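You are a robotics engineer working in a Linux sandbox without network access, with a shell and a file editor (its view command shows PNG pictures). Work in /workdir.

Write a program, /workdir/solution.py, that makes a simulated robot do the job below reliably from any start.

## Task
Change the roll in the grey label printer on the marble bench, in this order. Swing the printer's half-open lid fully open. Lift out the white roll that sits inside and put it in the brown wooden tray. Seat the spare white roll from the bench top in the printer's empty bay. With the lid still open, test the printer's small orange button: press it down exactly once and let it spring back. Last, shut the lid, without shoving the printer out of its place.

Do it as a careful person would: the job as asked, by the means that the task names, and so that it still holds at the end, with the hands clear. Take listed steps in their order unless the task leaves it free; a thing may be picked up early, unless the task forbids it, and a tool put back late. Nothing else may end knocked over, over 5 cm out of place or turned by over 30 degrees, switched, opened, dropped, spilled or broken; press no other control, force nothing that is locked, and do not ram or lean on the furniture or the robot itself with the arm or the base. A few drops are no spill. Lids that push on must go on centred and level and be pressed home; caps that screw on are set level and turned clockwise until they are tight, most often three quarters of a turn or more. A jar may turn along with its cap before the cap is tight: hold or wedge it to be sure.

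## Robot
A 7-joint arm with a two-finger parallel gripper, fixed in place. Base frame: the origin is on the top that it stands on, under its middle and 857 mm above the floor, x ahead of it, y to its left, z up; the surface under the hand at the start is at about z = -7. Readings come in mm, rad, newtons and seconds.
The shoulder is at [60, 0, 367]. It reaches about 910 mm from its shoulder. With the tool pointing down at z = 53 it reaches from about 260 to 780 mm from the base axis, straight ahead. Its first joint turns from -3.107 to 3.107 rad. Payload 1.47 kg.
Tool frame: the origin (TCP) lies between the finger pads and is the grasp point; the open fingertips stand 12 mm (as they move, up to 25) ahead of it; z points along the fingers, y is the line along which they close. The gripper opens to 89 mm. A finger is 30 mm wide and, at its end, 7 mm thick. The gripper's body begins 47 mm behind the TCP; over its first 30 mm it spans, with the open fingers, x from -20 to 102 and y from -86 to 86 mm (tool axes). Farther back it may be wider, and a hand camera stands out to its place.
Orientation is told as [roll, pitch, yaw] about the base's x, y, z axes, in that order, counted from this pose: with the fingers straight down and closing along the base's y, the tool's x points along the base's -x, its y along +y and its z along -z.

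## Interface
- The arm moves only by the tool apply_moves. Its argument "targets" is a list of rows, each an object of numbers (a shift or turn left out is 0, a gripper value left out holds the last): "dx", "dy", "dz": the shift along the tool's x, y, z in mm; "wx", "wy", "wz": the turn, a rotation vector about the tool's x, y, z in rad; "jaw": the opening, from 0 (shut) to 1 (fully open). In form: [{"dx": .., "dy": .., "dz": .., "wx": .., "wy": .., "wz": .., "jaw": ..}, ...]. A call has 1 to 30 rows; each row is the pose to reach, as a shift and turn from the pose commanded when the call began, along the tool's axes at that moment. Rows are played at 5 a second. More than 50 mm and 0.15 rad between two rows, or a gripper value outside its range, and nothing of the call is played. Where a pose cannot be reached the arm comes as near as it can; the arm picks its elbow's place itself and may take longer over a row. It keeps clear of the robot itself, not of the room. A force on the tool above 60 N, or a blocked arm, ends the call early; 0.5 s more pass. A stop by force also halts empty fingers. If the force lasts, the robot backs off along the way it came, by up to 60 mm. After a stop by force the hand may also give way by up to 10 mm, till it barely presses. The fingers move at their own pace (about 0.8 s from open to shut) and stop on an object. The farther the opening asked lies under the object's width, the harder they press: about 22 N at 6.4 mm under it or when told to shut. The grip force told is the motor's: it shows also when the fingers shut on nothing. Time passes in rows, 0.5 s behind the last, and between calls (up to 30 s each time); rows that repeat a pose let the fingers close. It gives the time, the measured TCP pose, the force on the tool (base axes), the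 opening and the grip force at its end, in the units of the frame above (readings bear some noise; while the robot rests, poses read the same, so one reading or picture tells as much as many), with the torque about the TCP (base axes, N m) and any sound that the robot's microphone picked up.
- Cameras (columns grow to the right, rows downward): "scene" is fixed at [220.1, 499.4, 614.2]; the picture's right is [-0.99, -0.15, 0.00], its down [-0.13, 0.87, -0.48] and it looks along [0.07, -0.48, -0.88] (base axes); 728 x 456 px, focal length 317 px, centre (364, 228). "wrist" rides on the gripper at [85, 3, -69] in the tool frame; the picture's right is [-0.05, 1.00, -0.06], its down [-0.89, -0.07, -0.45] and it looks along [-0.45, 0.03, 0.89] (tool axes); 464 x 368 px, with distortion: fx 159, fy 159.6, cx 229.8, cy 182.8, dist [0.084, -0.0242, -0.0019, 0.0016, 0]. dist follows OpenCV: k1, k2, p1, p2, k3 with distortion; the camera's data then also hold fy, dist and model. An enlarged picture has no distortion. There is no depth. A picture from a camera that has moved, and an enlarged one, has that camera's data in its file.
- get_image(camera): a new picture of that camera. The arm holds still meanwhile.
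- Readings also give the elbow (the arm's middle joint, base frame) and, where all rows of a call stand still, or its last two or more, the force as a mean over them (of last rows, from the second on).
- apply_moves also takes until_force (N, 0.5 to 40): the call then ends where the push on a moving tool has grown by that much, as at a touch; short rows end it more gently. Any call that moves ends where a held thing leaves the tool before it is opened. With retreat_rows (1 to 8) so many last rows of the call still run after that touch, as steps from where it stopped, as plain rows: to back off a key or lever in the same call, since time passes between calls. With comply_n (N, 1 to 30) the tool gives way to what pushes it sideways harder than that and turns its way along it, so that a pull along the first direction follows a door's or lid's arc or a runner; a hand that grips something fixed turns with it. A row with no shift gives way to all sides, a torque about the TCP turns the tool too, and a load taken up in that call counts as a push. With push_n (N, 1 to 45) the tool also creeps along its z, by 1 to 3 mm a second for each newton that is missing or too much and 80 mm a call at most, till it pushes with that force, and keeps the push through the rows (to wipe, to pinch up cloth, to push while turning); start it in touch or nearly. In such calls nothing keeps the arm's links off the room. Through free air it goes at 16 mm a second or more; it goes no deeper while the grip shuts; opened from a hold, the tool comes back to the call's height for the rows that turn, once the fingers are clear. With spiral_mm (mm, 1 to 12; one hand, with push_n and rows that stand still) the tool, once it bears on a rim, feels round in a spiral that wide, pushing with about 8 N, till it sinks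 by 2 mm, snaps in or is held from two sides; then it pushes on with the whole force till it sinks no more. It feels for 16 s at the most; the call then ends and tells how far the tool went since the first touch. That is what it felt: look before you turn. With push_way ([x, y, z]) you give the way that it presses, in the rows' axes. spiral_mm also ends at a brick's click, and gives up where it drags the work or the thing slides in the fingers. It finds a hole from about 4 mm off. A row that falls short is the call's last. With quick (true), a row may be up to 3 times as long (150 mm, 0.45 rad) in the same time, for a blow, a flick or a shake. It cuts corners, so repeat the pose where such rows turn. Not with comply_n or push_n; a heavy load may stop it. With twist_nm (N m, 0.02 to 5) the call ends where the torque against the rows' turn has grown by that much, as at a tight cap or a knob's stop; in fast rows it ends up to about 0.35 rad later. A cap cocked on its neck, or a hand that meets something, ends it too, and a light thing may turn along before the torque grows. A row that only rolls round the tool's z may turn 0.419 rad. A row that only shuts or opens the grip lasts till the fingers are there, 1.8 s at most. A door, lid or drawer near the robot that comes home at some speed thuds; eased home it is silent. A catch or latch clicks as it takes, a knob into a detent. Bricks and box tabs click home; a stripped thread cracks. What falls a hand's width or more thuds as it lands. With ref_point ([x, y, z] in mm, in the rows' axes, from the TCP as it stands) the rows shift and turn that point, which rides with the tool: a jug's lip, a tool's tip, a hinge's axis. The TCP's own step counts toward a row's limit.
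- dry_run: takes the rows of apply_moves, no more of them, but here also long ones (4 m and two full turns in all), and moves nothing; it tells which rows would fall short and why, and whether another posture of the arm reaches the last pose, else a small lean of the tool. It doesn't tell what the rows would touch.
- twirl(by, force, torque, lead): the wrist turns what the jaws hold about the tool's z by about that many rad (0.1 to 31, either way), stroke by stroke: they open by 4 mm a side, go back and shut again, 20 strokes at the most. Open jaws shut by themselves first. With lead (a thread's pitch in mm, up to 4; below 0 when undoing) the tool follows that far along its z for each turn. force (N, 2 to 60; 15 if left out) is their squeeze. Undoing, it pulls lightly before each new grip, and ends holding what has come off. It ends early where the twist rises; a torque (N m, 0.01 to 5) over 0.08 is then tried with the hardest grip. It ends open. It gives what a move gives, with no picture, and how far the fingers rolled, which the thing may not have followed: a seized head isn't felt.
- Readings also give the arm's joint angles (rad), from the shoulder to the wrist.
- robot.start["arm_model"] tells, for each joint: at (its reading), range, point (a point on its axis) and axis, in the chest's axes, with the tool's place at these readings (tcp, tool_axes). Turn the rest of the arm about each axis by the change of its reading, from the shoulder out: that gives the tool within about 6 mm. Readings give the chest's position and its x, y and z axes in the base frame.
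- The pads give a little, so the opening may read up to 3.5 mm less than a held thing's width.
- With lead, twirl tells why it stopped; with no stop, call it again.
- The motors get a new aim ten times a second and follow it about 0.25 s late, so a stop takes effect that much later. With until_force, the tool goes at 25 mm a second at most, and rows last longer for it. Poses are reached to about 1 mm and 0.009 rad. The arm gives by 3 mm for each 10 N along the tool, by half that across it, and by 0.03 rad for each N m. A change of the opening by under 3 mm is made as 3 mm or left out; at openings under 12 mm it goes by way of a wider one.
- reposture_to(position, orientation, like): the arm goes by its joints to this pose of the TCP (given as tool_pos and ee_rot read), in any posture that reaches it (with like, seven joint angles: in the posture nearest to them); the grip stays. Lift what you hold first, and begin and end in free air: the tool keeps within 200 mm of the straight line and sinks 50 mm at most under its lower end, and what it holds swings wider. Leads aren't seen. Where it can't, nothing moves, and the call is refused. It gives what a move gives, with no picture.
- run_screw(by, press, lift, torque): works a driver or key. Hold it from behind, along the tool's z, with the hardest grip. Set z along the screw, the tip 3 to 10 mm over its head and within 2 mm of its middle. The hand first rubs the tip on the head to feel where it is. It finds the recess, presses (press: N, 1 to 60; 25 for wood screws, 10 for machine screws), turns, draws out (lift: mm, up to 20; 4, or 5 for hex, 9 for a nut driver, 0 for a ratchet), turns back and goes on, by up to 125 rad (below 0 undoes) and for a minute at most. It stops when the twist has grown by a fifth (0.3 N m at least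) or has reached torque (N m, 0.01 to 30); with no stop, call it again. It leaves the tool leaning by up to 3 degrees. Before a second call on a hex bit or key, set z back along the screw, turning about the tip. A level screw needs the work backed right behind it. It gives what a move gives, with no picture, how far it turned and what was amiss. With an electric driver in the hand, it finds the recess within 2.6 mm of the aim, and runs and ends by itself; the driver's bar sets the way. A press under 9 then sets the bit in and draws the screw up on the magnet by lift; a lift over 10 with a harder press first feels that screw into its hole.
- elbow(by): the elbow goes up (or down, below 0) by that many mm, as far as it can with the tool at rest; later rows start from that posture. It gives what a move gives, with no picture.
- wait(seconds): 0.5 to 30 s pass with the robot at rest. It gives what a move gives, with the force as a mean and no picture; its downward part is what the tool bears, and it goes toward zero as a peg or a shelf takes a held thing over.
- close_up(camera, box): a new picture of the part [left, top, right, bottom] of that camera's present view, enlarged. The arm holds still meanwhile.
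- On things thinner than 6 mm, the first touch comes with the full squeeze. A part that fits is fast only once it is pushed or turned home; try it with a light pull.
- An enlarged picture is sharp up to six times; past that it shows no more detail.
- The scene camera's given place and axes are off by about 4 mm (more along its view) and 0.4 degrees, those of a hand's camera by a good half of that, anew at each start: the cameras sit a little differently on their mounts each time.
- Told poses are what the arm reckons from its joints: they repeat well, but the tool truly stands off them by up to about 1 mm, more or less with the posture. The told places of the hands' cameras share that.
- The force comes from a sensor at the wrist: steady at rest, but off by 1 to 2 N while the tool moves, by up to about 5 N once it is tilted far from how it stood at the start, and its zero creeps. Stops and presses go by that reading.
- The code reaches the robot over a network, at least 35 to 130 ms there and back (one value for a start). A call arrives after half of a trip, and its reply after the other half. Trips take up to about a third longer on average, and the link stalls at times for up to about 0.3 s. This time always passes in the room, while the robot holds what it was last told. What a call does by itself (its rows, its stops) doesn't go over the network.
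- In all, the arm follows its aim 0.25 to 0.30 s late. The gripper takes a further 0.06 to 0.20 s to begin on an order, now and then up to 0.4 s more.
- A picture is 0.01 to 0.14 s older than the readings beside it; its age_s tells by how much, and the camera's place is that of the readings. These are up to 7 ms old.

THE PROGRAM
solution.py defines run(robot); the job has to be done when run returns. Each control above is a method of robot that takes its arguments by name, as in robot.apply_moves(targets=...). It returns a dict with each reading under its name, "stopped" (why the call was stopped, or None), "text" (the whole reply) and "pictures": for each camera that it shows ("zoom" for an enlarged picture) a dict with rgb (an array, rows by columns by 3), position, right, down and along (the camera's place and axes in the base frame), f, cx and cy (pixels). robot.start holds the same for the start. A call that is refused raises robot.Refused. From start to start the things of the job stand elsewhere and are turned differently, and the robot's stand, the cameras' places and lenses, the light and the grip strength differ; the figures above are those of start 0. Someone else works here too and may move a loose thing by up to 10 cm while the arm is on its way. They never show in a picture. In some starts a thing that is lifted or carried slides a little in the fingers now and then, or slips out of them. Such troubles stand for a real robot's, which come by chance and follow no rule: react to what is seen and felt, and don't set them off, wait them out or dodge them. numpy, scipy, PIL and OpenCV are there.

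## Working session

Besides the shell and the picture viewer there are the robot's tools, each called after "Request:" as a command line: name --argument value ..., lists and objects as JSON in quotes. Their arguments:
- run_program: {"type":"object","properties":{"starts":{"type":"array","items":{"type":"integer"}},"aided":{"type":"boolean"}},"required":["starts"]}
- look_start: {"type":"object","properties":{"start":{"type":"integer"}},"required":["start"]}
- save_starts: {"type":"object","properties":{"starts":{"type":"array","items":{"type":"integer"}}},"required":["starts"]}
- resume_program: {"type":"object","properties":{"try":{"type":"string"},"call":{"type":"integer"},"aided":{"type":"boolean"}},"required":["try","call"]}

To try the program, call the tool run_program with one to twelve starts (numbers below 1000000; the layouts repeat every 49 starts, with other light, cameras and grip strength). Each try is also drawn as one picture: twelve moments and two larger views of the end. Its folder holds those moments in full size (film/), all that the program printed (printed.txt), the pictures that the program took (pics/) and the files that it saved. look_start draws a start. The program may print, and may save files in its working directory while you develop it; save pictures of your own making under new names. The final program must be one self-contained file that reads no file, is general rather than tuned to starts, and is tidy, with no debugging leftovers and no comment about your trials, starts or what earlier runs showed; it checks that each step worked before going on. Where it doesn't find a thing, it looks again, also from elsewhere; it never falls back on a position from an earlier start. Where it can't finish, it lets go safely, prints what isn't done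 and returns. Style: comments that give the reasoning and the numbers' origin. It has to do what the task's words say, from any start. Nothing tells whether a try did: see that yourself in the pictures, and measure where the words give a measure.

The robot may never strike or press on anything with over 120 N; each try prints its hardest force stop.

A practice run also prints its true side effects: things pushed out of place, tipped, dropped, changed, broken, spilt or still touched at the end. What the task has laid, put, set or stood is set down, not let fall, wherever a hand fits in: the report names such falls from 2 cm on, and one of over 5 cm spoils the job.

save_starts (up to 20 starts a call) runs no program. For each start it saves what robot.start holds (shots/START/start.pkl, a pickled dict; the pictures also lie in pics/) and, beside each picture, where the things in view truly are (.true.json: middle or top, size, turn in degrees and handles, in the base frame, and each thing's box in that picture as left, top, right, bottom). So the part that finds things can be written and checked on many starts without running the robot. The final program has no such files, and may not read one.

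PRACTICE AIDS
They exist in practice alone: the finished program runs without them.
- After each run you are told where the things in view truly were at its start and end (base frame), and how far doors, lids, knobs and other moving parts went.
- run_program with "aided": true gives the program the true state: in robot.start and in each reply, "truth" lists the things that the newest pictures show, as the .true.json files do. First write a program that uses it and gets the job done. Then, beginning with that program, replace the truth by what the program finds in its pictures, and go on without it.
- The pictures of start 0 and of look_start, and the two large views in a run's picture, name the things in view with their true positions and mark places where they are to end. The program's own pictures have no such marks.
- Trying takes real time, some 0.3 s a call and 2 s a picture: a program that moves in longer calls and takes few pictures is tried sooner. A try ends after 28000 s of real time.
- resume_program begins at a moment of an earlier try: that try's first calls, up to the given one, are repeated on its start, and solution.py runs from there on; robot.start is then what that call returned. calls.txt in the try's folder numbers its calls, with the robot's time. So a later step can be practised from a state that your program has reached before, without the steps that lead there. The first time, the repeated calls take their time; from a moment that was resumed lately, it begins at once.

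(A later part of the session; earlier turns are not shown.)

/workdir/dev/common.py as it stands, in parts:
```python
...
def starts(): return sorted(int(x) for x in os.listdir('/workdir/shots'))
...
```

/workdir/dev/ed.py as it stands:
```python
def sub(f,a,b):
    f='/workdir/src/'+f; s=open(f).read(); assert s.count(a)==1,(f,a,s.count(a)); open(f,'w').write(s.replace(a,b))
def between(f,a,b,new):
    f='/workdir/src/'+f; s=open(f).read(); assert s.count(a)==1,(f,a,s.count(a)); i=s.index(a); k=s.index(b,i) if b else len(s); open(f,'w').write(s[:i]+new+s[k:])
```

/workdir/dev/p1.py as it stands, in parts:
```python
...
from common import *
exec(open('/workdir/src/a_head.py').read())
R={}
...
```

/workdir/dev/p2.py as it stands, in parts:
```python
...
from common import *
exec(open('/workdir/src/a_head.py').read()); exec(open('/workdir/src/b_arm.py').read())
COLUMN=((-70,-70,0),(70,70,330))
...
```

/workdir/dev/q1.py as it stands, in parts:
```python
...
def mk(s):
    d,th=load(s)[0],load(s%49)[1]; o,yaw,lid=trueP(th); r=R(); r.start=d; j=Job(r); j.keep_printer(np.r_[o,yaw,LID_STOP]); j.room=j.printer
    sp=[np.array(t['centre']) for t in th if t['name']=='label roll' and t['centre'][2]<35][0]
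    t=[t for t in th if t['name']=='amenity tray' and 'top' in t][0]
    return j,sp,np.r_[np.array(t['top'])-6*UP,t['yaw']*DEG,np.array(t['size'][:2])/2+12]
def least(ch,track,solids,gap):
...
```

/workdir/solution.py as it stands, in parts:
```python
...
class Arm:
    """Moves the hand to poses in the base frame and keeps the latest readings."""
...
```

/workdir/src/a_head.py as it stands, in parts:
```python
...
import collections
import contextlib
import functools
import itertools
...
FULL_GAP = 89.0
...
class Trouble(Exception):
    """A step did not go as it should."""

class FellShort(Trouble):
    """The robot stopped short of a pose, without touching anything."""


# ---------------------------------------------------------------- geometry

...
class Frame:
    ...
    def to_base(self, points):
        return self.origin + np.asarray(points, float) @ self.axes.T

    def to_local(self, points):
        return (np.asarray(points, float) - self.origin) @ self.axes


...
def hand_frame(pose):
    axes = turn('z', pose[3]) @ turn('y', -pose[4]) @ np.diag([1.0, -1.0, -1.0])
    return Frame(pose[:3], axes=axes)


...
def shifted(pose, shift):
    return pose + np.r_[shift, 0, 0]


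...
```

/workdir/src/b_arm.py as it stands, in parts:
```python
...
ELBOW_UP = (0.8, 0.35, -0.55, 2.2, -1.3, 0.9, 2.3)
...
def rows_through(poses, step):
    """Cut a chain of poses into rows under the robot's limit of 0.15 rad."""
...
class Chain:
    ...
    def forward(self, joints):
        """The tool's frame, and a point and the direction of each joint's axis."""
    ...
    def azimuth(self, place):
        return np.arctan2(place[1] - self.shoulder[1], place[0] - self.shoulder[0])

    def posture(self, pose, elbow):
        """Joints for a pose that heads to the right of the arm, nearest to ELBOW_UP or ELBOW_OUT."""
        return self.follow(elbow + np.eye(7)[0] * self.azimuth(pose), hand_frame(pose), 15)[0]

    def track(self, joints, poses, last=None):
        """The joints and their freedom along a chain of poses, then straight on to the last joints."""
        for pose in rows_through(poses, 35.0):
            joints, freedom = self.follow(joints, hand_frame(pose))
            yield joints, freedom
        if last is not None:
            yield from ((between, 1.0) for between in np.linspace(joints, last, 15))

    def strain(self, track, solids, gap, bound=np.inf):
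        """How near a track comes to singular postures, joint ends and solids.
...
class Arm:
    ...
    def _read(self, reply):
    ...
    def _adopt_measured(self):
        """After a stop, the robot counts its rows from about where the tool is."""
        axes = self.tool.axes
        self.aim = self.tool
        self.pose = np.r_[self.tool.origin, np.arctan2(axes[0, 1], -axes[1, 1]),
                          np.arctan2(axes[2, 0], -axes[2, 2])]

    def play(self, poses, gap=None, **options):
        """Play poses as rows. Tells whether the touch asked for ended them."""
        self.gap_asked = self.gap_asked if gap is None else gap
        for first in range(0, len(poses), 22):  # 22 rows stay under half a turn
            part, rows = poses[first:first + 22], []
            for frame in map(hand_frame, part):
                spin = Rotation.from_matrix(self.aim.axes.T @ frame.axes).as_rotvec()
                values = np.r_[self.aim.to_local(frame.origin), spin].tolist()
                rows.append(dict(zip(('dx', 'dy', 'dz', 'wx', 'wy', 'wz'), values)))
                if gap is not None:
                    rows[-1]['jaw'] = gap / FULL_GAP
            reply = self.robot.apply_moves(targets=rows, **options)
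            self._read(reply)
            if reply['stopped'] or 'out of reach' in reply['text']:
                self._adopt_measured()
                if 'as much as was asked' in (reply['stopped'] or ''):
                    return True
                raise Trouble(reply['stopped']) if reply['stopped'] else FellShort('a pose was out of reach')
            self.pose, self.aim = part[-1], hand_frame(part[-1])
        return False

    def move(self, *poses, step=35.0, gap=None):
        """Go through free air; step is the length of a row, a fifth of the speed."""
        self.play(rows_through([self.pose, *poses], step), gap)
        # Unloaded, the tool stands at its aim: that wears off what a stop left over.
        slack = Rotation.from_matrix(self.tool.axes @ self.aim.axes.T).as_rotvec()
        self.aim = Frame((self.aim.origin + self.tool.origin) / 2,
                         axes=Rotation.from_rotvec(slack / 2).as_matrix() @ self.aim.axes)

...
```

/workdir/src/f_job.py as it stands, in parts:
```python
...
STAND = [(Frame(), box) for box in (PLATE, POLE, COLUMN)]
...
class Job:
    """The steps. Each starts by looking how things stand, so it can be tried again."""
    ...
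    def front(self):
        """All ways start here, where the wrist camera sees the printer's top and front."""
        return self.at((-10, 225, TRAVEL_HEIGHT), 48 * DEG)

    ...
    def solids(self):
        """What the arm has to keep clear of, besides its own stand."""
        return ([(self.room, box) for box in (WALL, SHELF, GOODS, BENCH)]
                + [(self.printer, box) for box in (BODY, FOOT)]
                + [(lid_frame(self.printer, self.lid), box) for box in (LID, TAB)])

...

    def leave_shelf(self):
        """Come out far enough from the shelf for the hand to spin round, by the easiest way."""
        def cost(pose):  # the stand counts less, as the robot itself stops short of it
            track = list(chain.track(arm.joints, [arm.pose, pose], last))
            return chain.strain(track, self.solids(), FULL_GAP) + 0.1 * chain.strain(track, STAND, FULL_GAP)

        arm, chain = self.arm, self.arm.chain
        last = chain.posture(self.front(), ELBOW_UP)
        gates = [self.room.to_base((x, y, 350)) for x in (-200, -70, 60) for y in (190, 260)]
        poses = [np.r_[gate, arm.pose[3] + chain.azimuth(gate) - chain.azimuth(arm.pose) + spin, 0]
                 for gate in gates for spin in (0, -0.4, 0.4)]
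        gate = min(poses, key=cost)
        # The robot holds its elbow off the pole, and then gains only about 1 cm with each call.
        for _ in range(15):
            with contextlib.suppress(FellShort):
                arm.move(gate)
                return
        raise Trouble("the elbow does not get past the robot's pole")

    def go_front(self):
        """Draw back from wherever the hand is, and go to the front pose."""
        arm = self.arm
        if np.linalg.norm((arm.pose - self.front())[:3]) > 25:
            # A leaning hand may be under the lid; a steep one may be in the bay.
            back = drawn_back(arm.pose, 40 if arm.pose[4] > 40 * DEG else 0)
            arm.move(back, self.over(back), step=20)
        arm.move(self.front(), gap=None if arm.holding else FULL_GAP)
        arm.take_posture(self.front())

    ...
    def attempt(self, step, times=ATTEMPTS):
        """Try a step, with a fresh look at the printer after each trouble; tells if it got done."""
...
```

```bash
cd /workdir/dev && python3 - <<'E'
from ed import *
sub('a_head.py','import contextlib\n','')
sub('a_head.py','''class FellShort(Trouble):
    """The robot stopped short of a pose, without touching anything."""


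''','')
between('b_arm.py','    def play(self, poses','    def move(self','''    def _rows(self, poses, gap=None):
        """Poses as the robot takes them: shifts and turns from its present aim."""
        rows = []
        for frame in map(hand_frame, poses):
            spin = Rotation.from_matrix(self.aim.axes.T @ frame.axes).as_rotvec()
            values = np.r_[self.aim.to_local(frame.origin), spin].tolist()
            rows.append(dict(zip(('dx', 'dy', 'dz', 'wx', 'wy', 'wz'), values)))
            if gap is not None:
                rows[-1]['jaw'] = gap / FULL_GAP
        return rows

    def reaches(self, poses):
        """Whether the robot would get through these poses without meeting itself."""
        rows = self._rows(rows_through([self.pose, *poses], 35.0)[:30])
        return 'fall short' not in self.robot.dry_run(targets=rows)['text']

    def play(self, poses, gap=None, **options):
        """Play poses as rows. Tells whether the touch asked for ended them."""
        self.gap_asked = self.gap_asked if gap is None else gap
        for first in range(0, len(poses), 22):  # 22 rows stay under half a turn
            part = poses[first:first + 22]
            reply = self.robot.apply_moves(targets=self._rows(part, gap), **options)
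            self._read(reply)
            if reply['stopped'] or 'out of reach' in reply['text']:
                self._adopt_measured()
                if 'as much as was asked' in (reply['stopped'] or ''):
                    return True
                raise Trouble(reply['stopped'] or 'a pose was out of reach')
            self.pose, self.aim = part[-1], hand_frame(part[-1])
        return False

''')
between('f_job.py','    def leave_shelf(self)','    def go_front','''    def leave_shelf(self):
        """Come out far enough from the shelf for the hand to spin round, by the easiest way."""
        def cost(way):
            return chain.strain(chain.track(arm.joints, [arm.pose, *way], last), self.solids(), FULL_GAP)

        def pose(place, spin):
            return np.r_[place, arm.pose[3] + chain.azimuth(place) - chain.azimuth(arm.pose) + spin, 0]

        arm, chain = self.arm, self.arm.chain
        last = chain.posture(self.front(), ELBOW_UP)
        # A first stretch along the shelf draws the elbow away from the robot's pole.
        bends = [arm.pose[:3] + self.room.axes[:, 0] * length for length in (0, 60, 120)]
        gates = [self.room.to_base((x, y, 350)) for x in (-70, 60) for y in (190, 260)]
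        ways = [[pose(bend, 0), pose(gate, spin)] for bend in bends for gate in gates for spin in (0, -0.4, 0.4)]
        way = next(filter(arm.reaches, sorted(ways, key=cost)), None)
        if way is None:
            raise Trouble('the arm has no way past its own stand')
        arm.move(*way)

''')
E
cat > w2.py <<'E'
from q1 import *
import sys
S=[int(x) for x in sys.argv[1:]] or starts()
for s in S:
    j,sp,tr=mk(s); ch=j.arm.chain; a=j.arm; j.lid=.8
    loc=j.room.to_local(a.pose[:3])
    el=lambda q: np.hypot(*(ch.forward(q)[1][3][:2]-(-106,164)))
    last=ch.posture(j.front(),ELBOW_UP)
    if loc[1]<150:
        got=[]; a.move=lambda *w: got.extend(w)
        a.reaches=lambda w: min(el(q) for q,_ in ch.track(a.joints,[a.pose,*w]))>min(77,el(a.joints)-1)
        j.leave_shelf(); poses=[a.pose,*got]
    else: poses=[a.pose,a.pose,a.pose]
    T=list(ch.track(a.joints,poses,last)); d=[el(q) for q,_ in T]
    L0=least(ch,[(a.joints,1)],j.solids(),89)[0]; L=least(ch,T,j.solids(),89)[0]; LS=least(ch,T[-15:],STAND,89)[0]
    if min(d)<125 or L[2]<45 or L[3]<25 or LS[2]<10 or LS[3]<20: print(s,'loc',loc.round(),'pole0 %.0f line %.0f joint %.0f'%(el(a.joints),min(d[:-15]),min(d[-15:])),'along %.0f'%np.linalg.norm((poses[1]-a.pose)[:3]),j.room.to_local(poses[2][:3]).round()[:2],'start',L0[2:].round(),'least',L,'stand',LS[2:].round())
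E
time python3 w2.py
```

```text
6 loc [-365.   55.  356.] pole0 144 line 79 joint 109 along 0 [-70. 260.] start [133.  16.] least [  0.32   0.66 147.12  34.32] stand [-15. 234.]
8 loc [-70.  63. 371.] pole0 401 line 385 joint 236 along 0 [-70. 260.] start [-2. 15.] least [ 0.34  0.48 24.64 43.09] stand [110. 182.]
17 loc [-356.   82.  432.] pole0 218 line 177 joint 90 along 0 [-70. 190.] start [169.  31.] least [  0.41   0.77 168.33  31.48] stand [-28. 279.]
19 loc [-187.   77.  378.] pole0 423 line 385 joint 217 along 0 [-70. 260.] start [ 4. 27.] least [ 0.32  0.67 24.54 51.71] stand [ 94. 243.]
22 loc [-270.   80.  465.] pole0 228 line 182 joint 58 along 0 [-70. 190.] start [181.  38.] least [  0.45   0.71 172.22  43.76] stand [-63. 239.]
51 loc [-213.   69.  407.] pole0 381 line 358 joint 226 along 0 [-70. 260.] start [25. 12.] least [ 0.41  0.42 36.29 34.37] stand [102. 172.]
55 loc [-422.  111.  433.] pole0 89 line 78 joint 196 along 60 [-70. 190.] start [199.  61.] least [  0.26   0.73 148.42  50.58] stand [ 66. 263.]
59 loc [-124.  115.  391.] pole0 392 line 380 joint 227 along 60 [-70. 190.] start [39. 57.] least [ 0.3   0.51 39.42 53.58] stand [103. 227.]
60 loc [-222.   86.  377.] pole0 400 line 371 joint 230 along 0 [-70. 190.] start [23. 33.] least [ 0.34  0.46 23.14 32.88] stand [105. 224.]
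64 loc [-358.  101.  442.] pole0 86 line 87 joint 173 along 60 [-70. 190.] start [181.  45.] least [  0.28   0.62 148.2   37.67] stand [ 45. 260.]
70 loc [-327.  113.  456.] pole0 155 line 123 joint 50 along 0 [-70. 190.] start [207.  70.] least [  0.45   0.71 166.52  70.6 ] stand [-77. 227.]
80 loc [-263.  144.  450.] pole0 192 line 189 joint 123 along 0 [-70. 190.] start [232.  89.] least [  0.38   0.73 177.38  89.91] stand [  0. 284.]
83 loc [-297.   59.  466.] pole0 223 line 220 joint 231 along 0 [-70. 190.] start [136.  17.] least [  0.4    0.65 136.2   21.37] stand [101. 215.]
85 loc [-284.  116.  362.] pole0 428 line 411 joint 229 along 0 [-70. 190.] start [46. 67.] least [ 0.32  0.55 44.84 66.78] stand [104. 271.]
100 loc [-342.   76.  429.] pole0 84 line 77 joint 130 along 60 [-70. 190.] start [160.  20.] least [  0.39   0.64 145.56  11.44] stand [ -1. 216.]
106 loc [-360.   94.  393.] pole0 78 line 82 joint 157 along 60 [-70. 190.] start [167.  36.] least [  0.39   0.65 151.02  27.03] stand [ 26. 231.]
116 loc [-318.   89.  358.] pole0 138 line 119 joint 151 along 0 [-70. 190.] start [167.  49.] least [  0.28   0.6  166.4   48.96] stand [ 27. 254.]
118 loc [-352.  119.  438.] pole0 183 line 153 joint 86 along 0 [-70. 190.] start [206.  64.] least [  0.42   0.72 171.82  66.22] stand [-36. 256.]
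120 loc [-302.   71.  451.] pole0 212 line 164 joint 70 along 0 [-70. 190.] start [167.  25.] least [  0.43   0.71 173.57  31.51] stand [-49. 245.]
127 loc [-197.   93.  406.] pole0 426 line 403 joint 213 along 0 [-70. 260.] start [32. 41.] least [ 0.43  0.61 43.53 62.77] stand [ 90. 162.]
133 loc [-228.   68.  396.] pole0 232 line 186 joint 97 along 0 [-70. 190.] start [149.  13.] least [  0.4    0.69 162.15  30.51] stand [-22. 266.]
real	0m16.445s
user	0m16.337s
sys	0m0.092s
```

Request:
save_starts --starts '[147,148,149,150,151,152,153,154,155,156,157,158,159,160,161,162,163,164,165,166]'

```text
shots/147: start.pkl, pics/000_scene.true.json, pics/000_wrist.true.json
shots/148: start.pkl, pics/000_scene.true.json, pics/000_wrist.true.json
shots/149: start.pkl, pics/000_scene.true.json, pics/000_wrist.true.json
shots/150: start.pkl, pics/000_scene.true.json, pics/000_wrist.true.json
shots/151: start.pkl, pics/000_scene.true.json, pics/000_wrist.true.json
shots/152: start.pkl, pics/000_scene.true.json, pics/000_wrist.true.json
shots/153: start.pkl, pics/000_scene.true.json, pics/000_wrist.true.json
shots/154: start.pkl, pics/000_scene.true.json, pics/000_wrist.true.json
shots/155: start.pkl, pics/000_scene.true.json, pics/000_wrist.true.json
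shots/156: start.pkl, pics/000_scene.true.json, pics/000_wrist.true.json
shots/157: start.pkl, pics/000_scene.true.json, pics/000_wrist.true.json
shots/158: start.pkl, pics/000_scene.true.json, pics/000_wrist.true.json
shots/159: start.pkl, pics/000_scene.true.json, pics/000_wrist.true.json
shots/160: start.pkl, pics/000_scene.true.json, pics/000_wrist.true.json
shots/161: start.pkl, pics/000_scene.true.json, pics/000_wrist.true.json
shots/162: start.pkl, pics/000_scene.true.json, pics/000_wrist.true.json
shots/163: start.pkl, pics/000_scene.true.json, pics/000_wrist.true.json
shots/164: start.pkl, pics/000_scene.true.json, pics/000_wrist.true.json
shots/165: start.pkl, pics/000_scene.true.json, pics/000_wrist.true.json
shots/166: start.pkl, pics/000_scene.true.json, pics/000_wrist.true.json
```

Request:
save_starts --starts '[167,168,169,170,171,172,173,174,175,176,177,178,179,180,181,182,183,184,185]'

```text
shots/167: start.pkl, pics/000_scene.true.json, pics/000_wrist.true.json
shots/168: start.pkl, pics/000_scene.true.json, pics/000_wrist.true.json
shots/169: start.pkl, pics/000_scene.true.json, pics/000_wrist.true.json
shots/170: start.pkl, pics/000_scene.true.json, pics/000_wrist.true.json
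shots/171: start.pkl, pics/000_scene.true.json, pics/000_wrist.true.json
shots/172: start.pkl, pics/000_scene.true.json, pics/000_wrist.true.json
shots/173: start.pkl, pics/000_scene.true.json, pics/000_wrist.true.json
shots/174: start.pkl, pics/000_scene.true.json, pics/000_wrist.true.json
shots/175: start.pkl, pics/000_scene.true.json, pics/000_wrist.true.json
shots/176: start.pkl, pics/000_scene.true.json, pics/000_wrist.true.json
shots/177: start.pkl, pics/000_scene.true.json, pics/000_wrist.true.json
shots/178: start.pkl, pics/000_scene.true.json, pics/000_wrist.true.json
shots/179: start.pkl, pics/000_scene.true.json, pics/000_wrist.true.json
shots/180: start.pkl, pics/000_scene.true.json, pics/000_wrist.true.json
shots/181: start.pkl, pics/000_scene.true.json, pics/000_wrist.true.json
shots/182: start.pkl, pics/000_scene.true.json, pics/000_wrist.true.json
shots/183: start.pkl, pics/000_scene.true.json, pics/000_wrist.true.json
shots/184: start.pkl, pics/000_scene.true.json, pics/000_wrist.true.json
shots/185: start.pkl, pics/000_scene.true.json, pics/000_wrist.true.json
```

Request:
save_starts --starts '[196,197,198,199,200,201,202,203,204,205,206,207,208,209,210,211,212,213,214,215]'

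```text
shots/196: start.pkl, pics/000_scene.true.json, pics/000_wrist.true.json
shots/197: start.pkl, pics/000_scene.true.json, pics/000_wrist.true.json
shots/198: start.pkl, pics/000_scene.true.json, pics/000_wrist.true.json
shots/199: start.pkl, pics/000_scene.true.json, pics/000_wrist.true.json
shots/200: start.pkl, pics/000_scene.true.json, pics/000_wrist.true.json
shots/201: start.pkl, pics/000_scene.true.json, pics/000_wrist.true.json
shots/202: start.pkl, pics/000_scene.true.json, pics/000_wrist.true.json
shots/203: start.pkl, pics/000_scene.true.json, pics/000_wrist.true.json
shots/204: start.pkl, pics/000_scene.true.json, pics/000_wrist.true.json
shots/205: start.pkl, pics/000_scene.true.json, pics/000_wrist.true.json
shots/206: start.pkl, pics/000_scene.true.json, pics/000_wrist.true.json
shots/207: start.pkl, pics/000_scene.true.json, pics/000_wrist.true.json
shots/208: start.pkl, pics/000_scene.true.json, pics/000_wrist.true.json
shots/209: start.pkl, pics/000_scene.true.json, pics/000_wrist.true.json
shots/210: start.pkl, pics/000_scene.true.json, pics/000_wrist.true.json
shots/211: start.pkl, pics/000_scene.true.json, pics/000_wrist.true.json
shots/212: start.pkl, pics/000_scene.true.json, pics/000_wrist.true.json
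shots/213: start.pkl, pics/000_scene.true.json, pics/000_wrist.true.json
shots/214: start.pkl, pics/000_scene.true.json, pics/000_wrist.true.json
shots/215: start.pkl, pics/000_scene.true.json, pics/000_wrist.true.json
```

Request:
save_starts --starts '[216,217,218,219,220,221,222,223,224,225,226,227,228,229,230,231,232,233,234]'

```text
shots/216: start.pkl, pics/000_scene.true.json, pics/000_wrist.true.json
shots/217: start.pkl, pics/000_scene.true.json, pics/000_wrist.true.json
shots/218: start.pkl, pics/000_scene.true.json, pics/000_wrist.true.json
shots/219: start.pkl, pics/000_scene.true.json, pics/000_wrist.true.json
shots/220: start.pkl, pics/000_scene.true.json, pics/000_wrist.true.json
shots/221: start.pkl, pics/000_scene.true.json, pics/000_wrist.true.json
shots/222: start.pkl, pics/000_scene.true.json, pics/000_wrist.true.json
shots/223: start.pkl, pics/000_scene.true.json, pics/000_wrist.true.json
shots/224: start.pkl, pics/000_scene.true.json, pics/000_wrist.true.json
shots/225: start.pkl, pics/000_scene.true.json, pics/000_wrist.true.json
shots/226: start.pkl, pics/000_scene.true.json, pics/000_wrist.true.json
shots/227: start.pkl, pics/000_scene.true.json, pics/000_wrist.true.json
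shots/228: start.pkl, pics/000_scene.true.json, pics/000_wrist.true.json
shots/229: start.pkl, pics/000_scene.true.json, pics/000_wrist.true.json
shots/230: start.pkl, pics/000_scene.true.json, pics/000_wrist.true.json
shots/231: start.pkl, pics/000_scene.true.json, pics/000_wrist.true.json
shots/232: start.pkl, pics/000_scene.true.json, pics/000_wrist.true.json
shots/233: start.pkl, pics/000_scene.true.json, pics/000_wrist.true.json
shots/234: start.pkl, pics/000_scene.true.json, pics/000_wrist.true.json
```

```bash
cd /workdir/dev && python3 - <<'E'
from ed import *
sub('f_job.py','''        def cost(way):
            return chain.strain(chain.track(arm.joints, [arm.pose, *way], last), self.solids(), FULL_GAP)
''','''        def cost(way):  # the stand counts less, as the robot itself keeps clear of it
            track = list(chain.track(arm.joints, [arm.pose, *way], last))
            return chain.strain(track, self.solids(), FULL_GAP) + 0.03 * chain.strain(track, STAND, FULL_GAP)
''')
E
time python3 w2.py
```

```text
6 loc [-365.   55.  356.] pole0 144 line 145 joint 169 along 120 [-70. 190.] start [133.  16.] least [  0.24   0.59 103.13  13.64] stand [ 42. 263.]
8 loc [-70.  63. 371.] pole0 401 line 385 joint 236 along 0 [-70. 260.] start [-2. 15.] least [ 0.34  0.48 24.64 43.09] stand [110. 182.]
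12 loc [-259.   84.  364.] pole0 160 line 171 joint 203 along 120 [-70. 190.] start [119.  21.] least [ 0.43  0.66 90.94 21.75] stand [ 72. 237.]
17 loc [-356.   82.  432.] pole0 218 line 203 joint 132 along 120 [ 60. 190.] start [169.  31.] least [  0.3    0.77 167.8   18.54] stand [  9. 283.]
18 loc [-364.   73.  447.] pole0 146 line 152 joint 210 along 60 [-70. 190.] start [153.  28.] least [  0.38   0.45 139.78  20.67] stand [ 79. 262.]
19 loc [-187.   77.  378.] pole0 423 line 385 joint 217 along 0 [-70. 260.] start [ 4. 27.] least [ 0.32  0.67 24.54 51.71] stand [ 94. 243.]
22 loc [-270.   80.  465.] pole0 228 line 220 joint 103 along 120 [ 60. 190.] start [181.  38.] least [  0.35   0.71 170.87  29.95] stand [-20. 258.]
49 loc [-303.   75.  451.] pole0 140 line 152 joint 214 along 60 [-70. 190.] start [139.  24.] least [  0.37   0.42 125.85  19.07] stand [ 84. 265.]
51 loc [-213.   69.  407.] pole0 381 line 358 joint 226 along 0 [-70. 260.] start [25. 12.] least [ 0.41  0.42 36.29 34.37] stand [102. 172.]
55 loc [-422.  111.  433.] pole0 89 line 85 joint 196 along 120 [-70. 190.] start [199.  61.] least [  0.26   0.72 148.32  43.82] stand [ 67. 263.]
58 loc [-398.   75.  392.] pole0 145 line 143 joint 262 along 0 [ 60. 190.] start [144.  17.] least [  0.28   0.64 117.76  21.36] stand [143. 311.]
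59 loc [-124.  115.  391.] pole0 392 line 380 joint 227 along 60 [-70. 190.] start [39. 57.] least [ 0.3   0.51 39.42 53.58] stand [103. 227.]
60 loc [-222.   86.  377.] pole0 400 line 371 joint 230 along 0 [-70. 190.] start [23. 33.] least [ 0.34  0.46 23.14 32.88] stand [105. 224.]
64 loc [-358.  101.  442.] pole0 86 line 88 joint 175 along 120 [-70. 190.] start [181.  45.] least [  0.28   0.61 147.81  33.6 ] stand [ 47. 260.]
70 loc [-327.  113.  456.] pole0 155 line 141 joint 101 along 120 [ 60. 190.] start [207.  70.] least [  0.33   0.71 179.5   57.21] stand [-20. 229.]
83 loc [-297.   59.  466.] pole0 223 line 220 joint 231 along 0 [-70. 190.] start [136.  17.] least [  0.4    0.65 136.2   21.37] stand [101. 215.]
85 loc [-284.  116.  362.] pole0 428 line 411 joint 229 along 0 [-70. 190.] start [46. 67.] least [ 0.32  0.55 44.84 66.78] stand [104. 271.]
100 loc [-342.   76.  429.] pole0 84 line 85 joint 226 along 60 [ 60. 190.] start [160.  20.] least [  0.22   0.64 121.63  11.44] stand [103. 228.]
106 loc [-360.   94.  393.] pole0 78 line 82 joint 157 along 120 [-70. 190.] start [167.  36.] least [  0.4    0.65 135.49  21.84] stand [ 26. 231.]
120 loc [-302.   71.  451.] pole0 212 line 189 joint 122 along 60 [ 60. 190.] start [167.  25.] least [  0.33   0.71 167.38  19.04] stand [ -4. 258.]
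127 loc [-197.   93.  406.] pole0 426 line 403 joint 213 along 0 [-70. 260.] start [32. 41.] least [ 0.43  0.61 43.53 62.77] stand [ 90. 162.]
133 loc [-228.   68.  396.] pole0 232 line 217 joint 136 along 0 [ 60. 190.] start [149.  13.] least [  0.31   0.71 153.93  21.29] stand [ 14. 285.]
147 loc [-368.   80.  430.] pole0 116 line 121 joint 202 along 60 [-70. 190.] start [158.  21.] least [  0.32   0.65 143.38  14.29] stand [ 72. 275.]
162 loc [-372.   93.  438.] pole0 84 line 86 joint 183 along 120 [-70. 190.] start [173.  36.] least [  0.29   0.64 143.63  24.87] stand [ 54. 264.]
169 loc [-401.  106.  457.] pole0 87 line 87 joint 175 along 120 [-70. 190.] start [202.  60.] least [  0.3    0.69 152.04  46.49] stand [ 46. 257.]
175 loc [-348.   86.  404.] pole0 196 line 151 joint 115 along 60 [ 60. 190.] start [165.  30.] least [  0.34   0.66 166.14  21.44] stand [ -9. 235.]
176 loc [-298.   83.  425.] pole0 171 line 136 joint 87 along 120 [ 60. 190.] start [168.  31.] least [  0.36   0.61 165.08  16.34] stand [-37. 199.]
179 loc [-269.   71.  372.] pole0 182 line 174 joint 281 along 0 [ 60. 260.] start [120.   8.] least [  0.33   0.64 129.65  19.97] stand [150. 242.]
180 loc [-357.  101.  417.] pole0 236 line 210 joint 108 along 120 [ 60. 190.] start [181.  41.] least [  0.35   0.73 167.47  29.22] stand [-12. 272.]
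198 loc [-209.   96.  390.] pole0 196 line 196 joint 90 along 120 [ 60. 190.] start [176.  40.] least [  0.38   0.64 156.22  30.01] stand [-36. 228.]
212 loc [-348.   80.  376.] pole0 199 line 159 joint 135 along 60 [ 60. 190.] start [156.  24.] least [  0.32   0.68 157.48  17.27] stand [ 10. 252.]
225 loc [-193.   67.  363.] pole0 326 line 311 joint 214 along 0 [-70. 260.] start [25. 26.] least [ 0.44  0.35 44.56 48.6 ] stand [ 90. 160.]
229 loc [-272.   71.  459.] pole0 206 line 199 joint 134 along 60 [ 60. 190.] start [171.  24.] least [  0.32   0.73 161.15  19.64] stand [ 10. 272.]
232 loc [-330.   81.  406.] pole0 138 line 152 joint 243 along 60 [-70. 190.] start [126.  26.] least [  0.37   0.31 111.05  18.88] stand [113. 289.]
real	0m34.172s
user	0m33.759s
sys	0m0.280s
```

```bash
cd /workdir/dev && python3 - <<'E'
from ed import *
between('f_job.py','        def pose(place, spin):','        way = next(','''        arm, chain = self.arm, self.arm.chain
        last = chain.posture(self.front(), ELBOW_UP)
        # A first stretch nearly along the shelf draws the elbow away from the robot's pole.
        bends = [shifted(arm.pose, self.room.axes @ (length, length / 5, 0)) for length in (0, 70, 140)]
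        gates = [self.room.to_base((x, y, 350)) for x in (-70, 60, 160) for y in (190, 260)]
        ways = [[bend, np.r_[gate, arm.pose[3] + chain.azimuth(gate) - chain.azimuth(arm.pose) + spin, 0]]
                for bend in bends for gate in gates for spin in (0, -0.4, 0.4)]
''')
E
time python3 w2.py
```

```text
6 loc [-365.   55.  356.] pole0 144 line 139 joint 179 along 143 [-70. 190.] start [133.  16.] least [  0.24   0.31 131.58  22.34] stand [ 51. 263.]
8 loc [-70.  63. 371.] pole0 401 line 385 joint 236 along 0 [-70. 260.] start [-2. 15.] least [ 0.34  0.48 24.64 43.09] stand [110. 182.]
17 loc [-356.   82.  432.] pole0 218 line 188 joint 129 along 0 [ 60. 190.] start [169.  31.] least [  0.3    0.77 175.88  33.86] stand [  7. 283.]
19 loc [-187.   77.  378.] pole0 423 line 385 joint 217 along 0 [-70. 260.] start [ 4. 27.] least [ 0.32  0.67 24.54 51.71] stand [ 94. 243.]
22 loc [-270.   80.  465.] pole0 228 line 213 joint 115 along 0 [160. 190.] start [181.  38.] least [  0.23   0.71 172.64  39.21] stand [ -9. 258.]
51 loc [-213.   69.  407.] pole0 381 line 358 joint 226 along 0 [-70. 260.] start [25. 12.] least [ 0.41  0.42 36.29 34.37] stand [102. 172.]
55 loc [-422.  111.  433.] pole0 89 line 80 joint 157 along 143 [-70. 190.] start [199.  61.] least [  0.25   0.39 160.55  66.33] stand [ 33. 254.]
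58 loc [-398.   75.  392.] pole0 145 line 144 joint 251 along 71 [-70. 190.] start [144.  17.] least [  0.3    0.47 142.82  22.05] stand [121. 308.]
60 loc [-222.   86.  377.] pole0 400 line 369 joint 229 along 0 [-70. 260.] start [23. 33.] least [ 0.37  0.5  40.94 56.18] stand [104. 197.]
64 loc [-358.  101.  442.] pole0 86 line 86 joint 168 along 143 [-70. 190.] start [181.  45.] least [  0.27   0.35 149.6   49.91] stand [ 41. 260.]
70 loc [-327.  113.  456.] pole0 155 line 137 joint 110 along 0 [160. 190.] start [207.  70.] least [  0.23   0.71 168.05  67.92] stand [-15. 229.]
83 loc [-297.   59.  466.] pole0 223 line 220 joint 231 along 0 [-70. 190.] start [136.  17.] least [  0.4    0.65 136.2   21.37] stand [101. 215.]
100 loc [-342.   76.  429.] pole0 84 line 82 joint 101 along 143 [-70. 190.] start [160.  20.] least [  0.38   0.37 157.46  25.35] stand [-24. 200.]
106 loc [-360.   94.  393.] pole0 78 line 77 joint 154 along 143 [-70. 190.] start [167.  36.] least [  0.39   0.37 152.82  41.14] stand [ 23. 231.]
120 loc [-302.   71.  451.] pole0 212 line 192 joint 126 along 0 [160. 190.] start [167.  25.] least [  0.22   0.71 169.58  28.05] stand [  1. 258.]
127 loc [-197.   93.  406.] pole0 426 line 403 joint 213 along 0 [-70. 260.] start [32. 41.] least [ 0.43  0.61 43.53 62.77] stand [ 90. 162.]
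133 loc [-228.   68.  396.] pole0 232 line 217 joint 136 along 0 [ 60. 190.] start [149.  13.] least [  0.31   0.71 153.93  21.29] stand [ 14. 285.]
147 loc [-368.   80.  430.] pole0 116 line 116 joint 201 along 71 [-70. 190.] start [158.  21.] least [  0.32   0.51 148.57  25.69] stand [ 71. 275.]
162 loc [-372.   93.  438.] pole0 84 line 83 joint 177 along 143 [-70. 190.] start [173.  36.] least [  0.28   0.36 146.9   41.6 ] stand [ 49. 264.]
169 loc [-401.  106.  457.] pole0 87 line 82 joint 169 along 143 [-70. 190.] start [202.  60.] least [  0.29   0.38 154.25  65.47] stand [ 40. 257.]
175 loc [-348.   86.  404.] pole0 196 line 160 joint 124 along 0 [160. 190.] start [165.  30.] least [  0.26   0.66 170.62  32.64] stand [ -3. 235.]
176 loc [-298.   83.  425.] pole0 171 line 138 joint 98 along 0 [160. 190.] start [168.  31.] least [  0.3    0.61 174.94  34.08] stand [-24. 199.]
179 loc [-269.   71.  372.] pole0 182 line 174 joint 281 along 0 [ 60. 260.] start [120.   8.] least [  0.33   0.64 129.65  19.97] stand [150. 242.]
180 loc [-357.  101.  417.] pole0 236 line 211 joint 123 along 0 [160. 190.] start [181.  41.] least [  0.21   0.73 166.45  43.29] stand [  2. 272.]
198 loc [-209.   96.  390.] pole0 196 line 186 joint 106 along 0 [160. 190.] start [176.  40.] least [  0.29   0.64 176.33  44.22] stand [-21. 228.]
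225 loc [-193.   67.  363.] pole0 326 line 311 joint 214 along 0 [-70. 260.] start [25. 26.] least [ 0.44  0.35 44.56 48.6 ] stand [ 90. 160.]
229 loc [-272.   71.  459.] pole0 206 line 190 joint 132 along 0 [ 60. 190.] start [171.  24.] least [  0.32   0.73 172.35  26.72] stand [  8. 272.]
real	0m53.329s
user	0m53.131s
sys	0m0.180s
```

```bash
cd /workdir/dev && python3 - <<'E'
from ed import *
between('f_job.py','        # A first stretch nearly','        way = next(','''        ways = []
        for x, y, spin, lead in itertools.product((-70, 60, 160), (190, 260), (0, -0.4, 0.4), (0, 0.5, 1)):
            gate = self.room.to_base((x, y, 350))
            heading = arm.pose[3] + chain.azimuth(gate) - chain.azimuth(arm.pose) + spin
            # A first stretch nearly along the shelf draws the elbow away from the robot's pole.
            bend = arm.pose + lead * np.r_[self.room.axes @ (140, 25, 0), spin, 0]
            ways.append([bend, np.r_[gate, heading, 0]])
''')
E
sed -i 's/min(77,el(a.joints)-1)/min(82,el(a.joints)-.5)/' w2.py; python3 w2.py 6 55 64 100 106 162 169 176 198 179; cd ..; bash build.sh debug; cat >> solution.py <<'E'

_re=Arm.reaches
def re(self,w):
    r=_re(self,w); LOG('   reaches',r,w); return r
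Arm.reaches=re
def run(robot):
    job=Job(robot); print(job.attempt(job.find_printer))
E
```

```text
6 loc [-365.   55.  356.] pole0 144 line 139 joint 180 along 142 [-70. 190.] start [133.  16.] least [  0.24   0.64 123.03  20.81] stand [ 52. 263.]
55 loc [-422.  111.  433.] pole0 89 line 84 joint 182 along 71 [ 60. 190.] start [199.  61.] least [  0.16   0.19 157.7   68.62] stand [ 58. 263.]
64 loc [-358.  101.  442.] pole0 86 line 88 joint 155 along 71 [-70. 190.] start [181.  45.] least [  0.28   0.32 154.42  51.57] stand [ 32. 244.]
100 loc [-342.   76.  429.] pole0 84 line 83 joint 113 along 142 [-70. 190.] start [160.  20.] least [  0.38   0.37 153.98  24.76] stand [-16. 220.]
106 loc [-360.   94.  393.] pole0 78 line 78 joint 144 along 71 [-70. 190.] start [167.  36.] least [  0.38   0.35 155.18  42.98] stand [ 14. 218.]
162 loc [-372.   93.  438.] pole0 84 line 86 joint 164 along 71 [-70. 190.] start [173.  36.] least [  0.27   0.33 151.02  43.27] stand [ 38. 245.]
169 loc [-401.  106.  457.] pole0 87 line 83 joint 169 along 142 [-70. 190.] start [202.  60.] least [  0.29   0.38 154.17  64.89] stand [ 40. 257.]
176 loc [-298.   83.  425.] pole0 171 line 143 joint 99 along 142 [160. 190.] start [168.  31.] least [  0.3    0.61 174.01  32.36] stand [-23. 199.]
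198 loc [-209.   96.  390.] pole0 196 line 190 joint 107 along 142 [160. 190.] start [176.  40.] least [  0.29   0.64 172.92  40.93] stand [-20. 228.]
179 loc [-269.   71.  372.] pole0 182 line 174 joint 281 along 0 [ 60. 260.] start [120.   8.] least [  0.33   0.64 129.65  19.97] stand [150. 242.]
```

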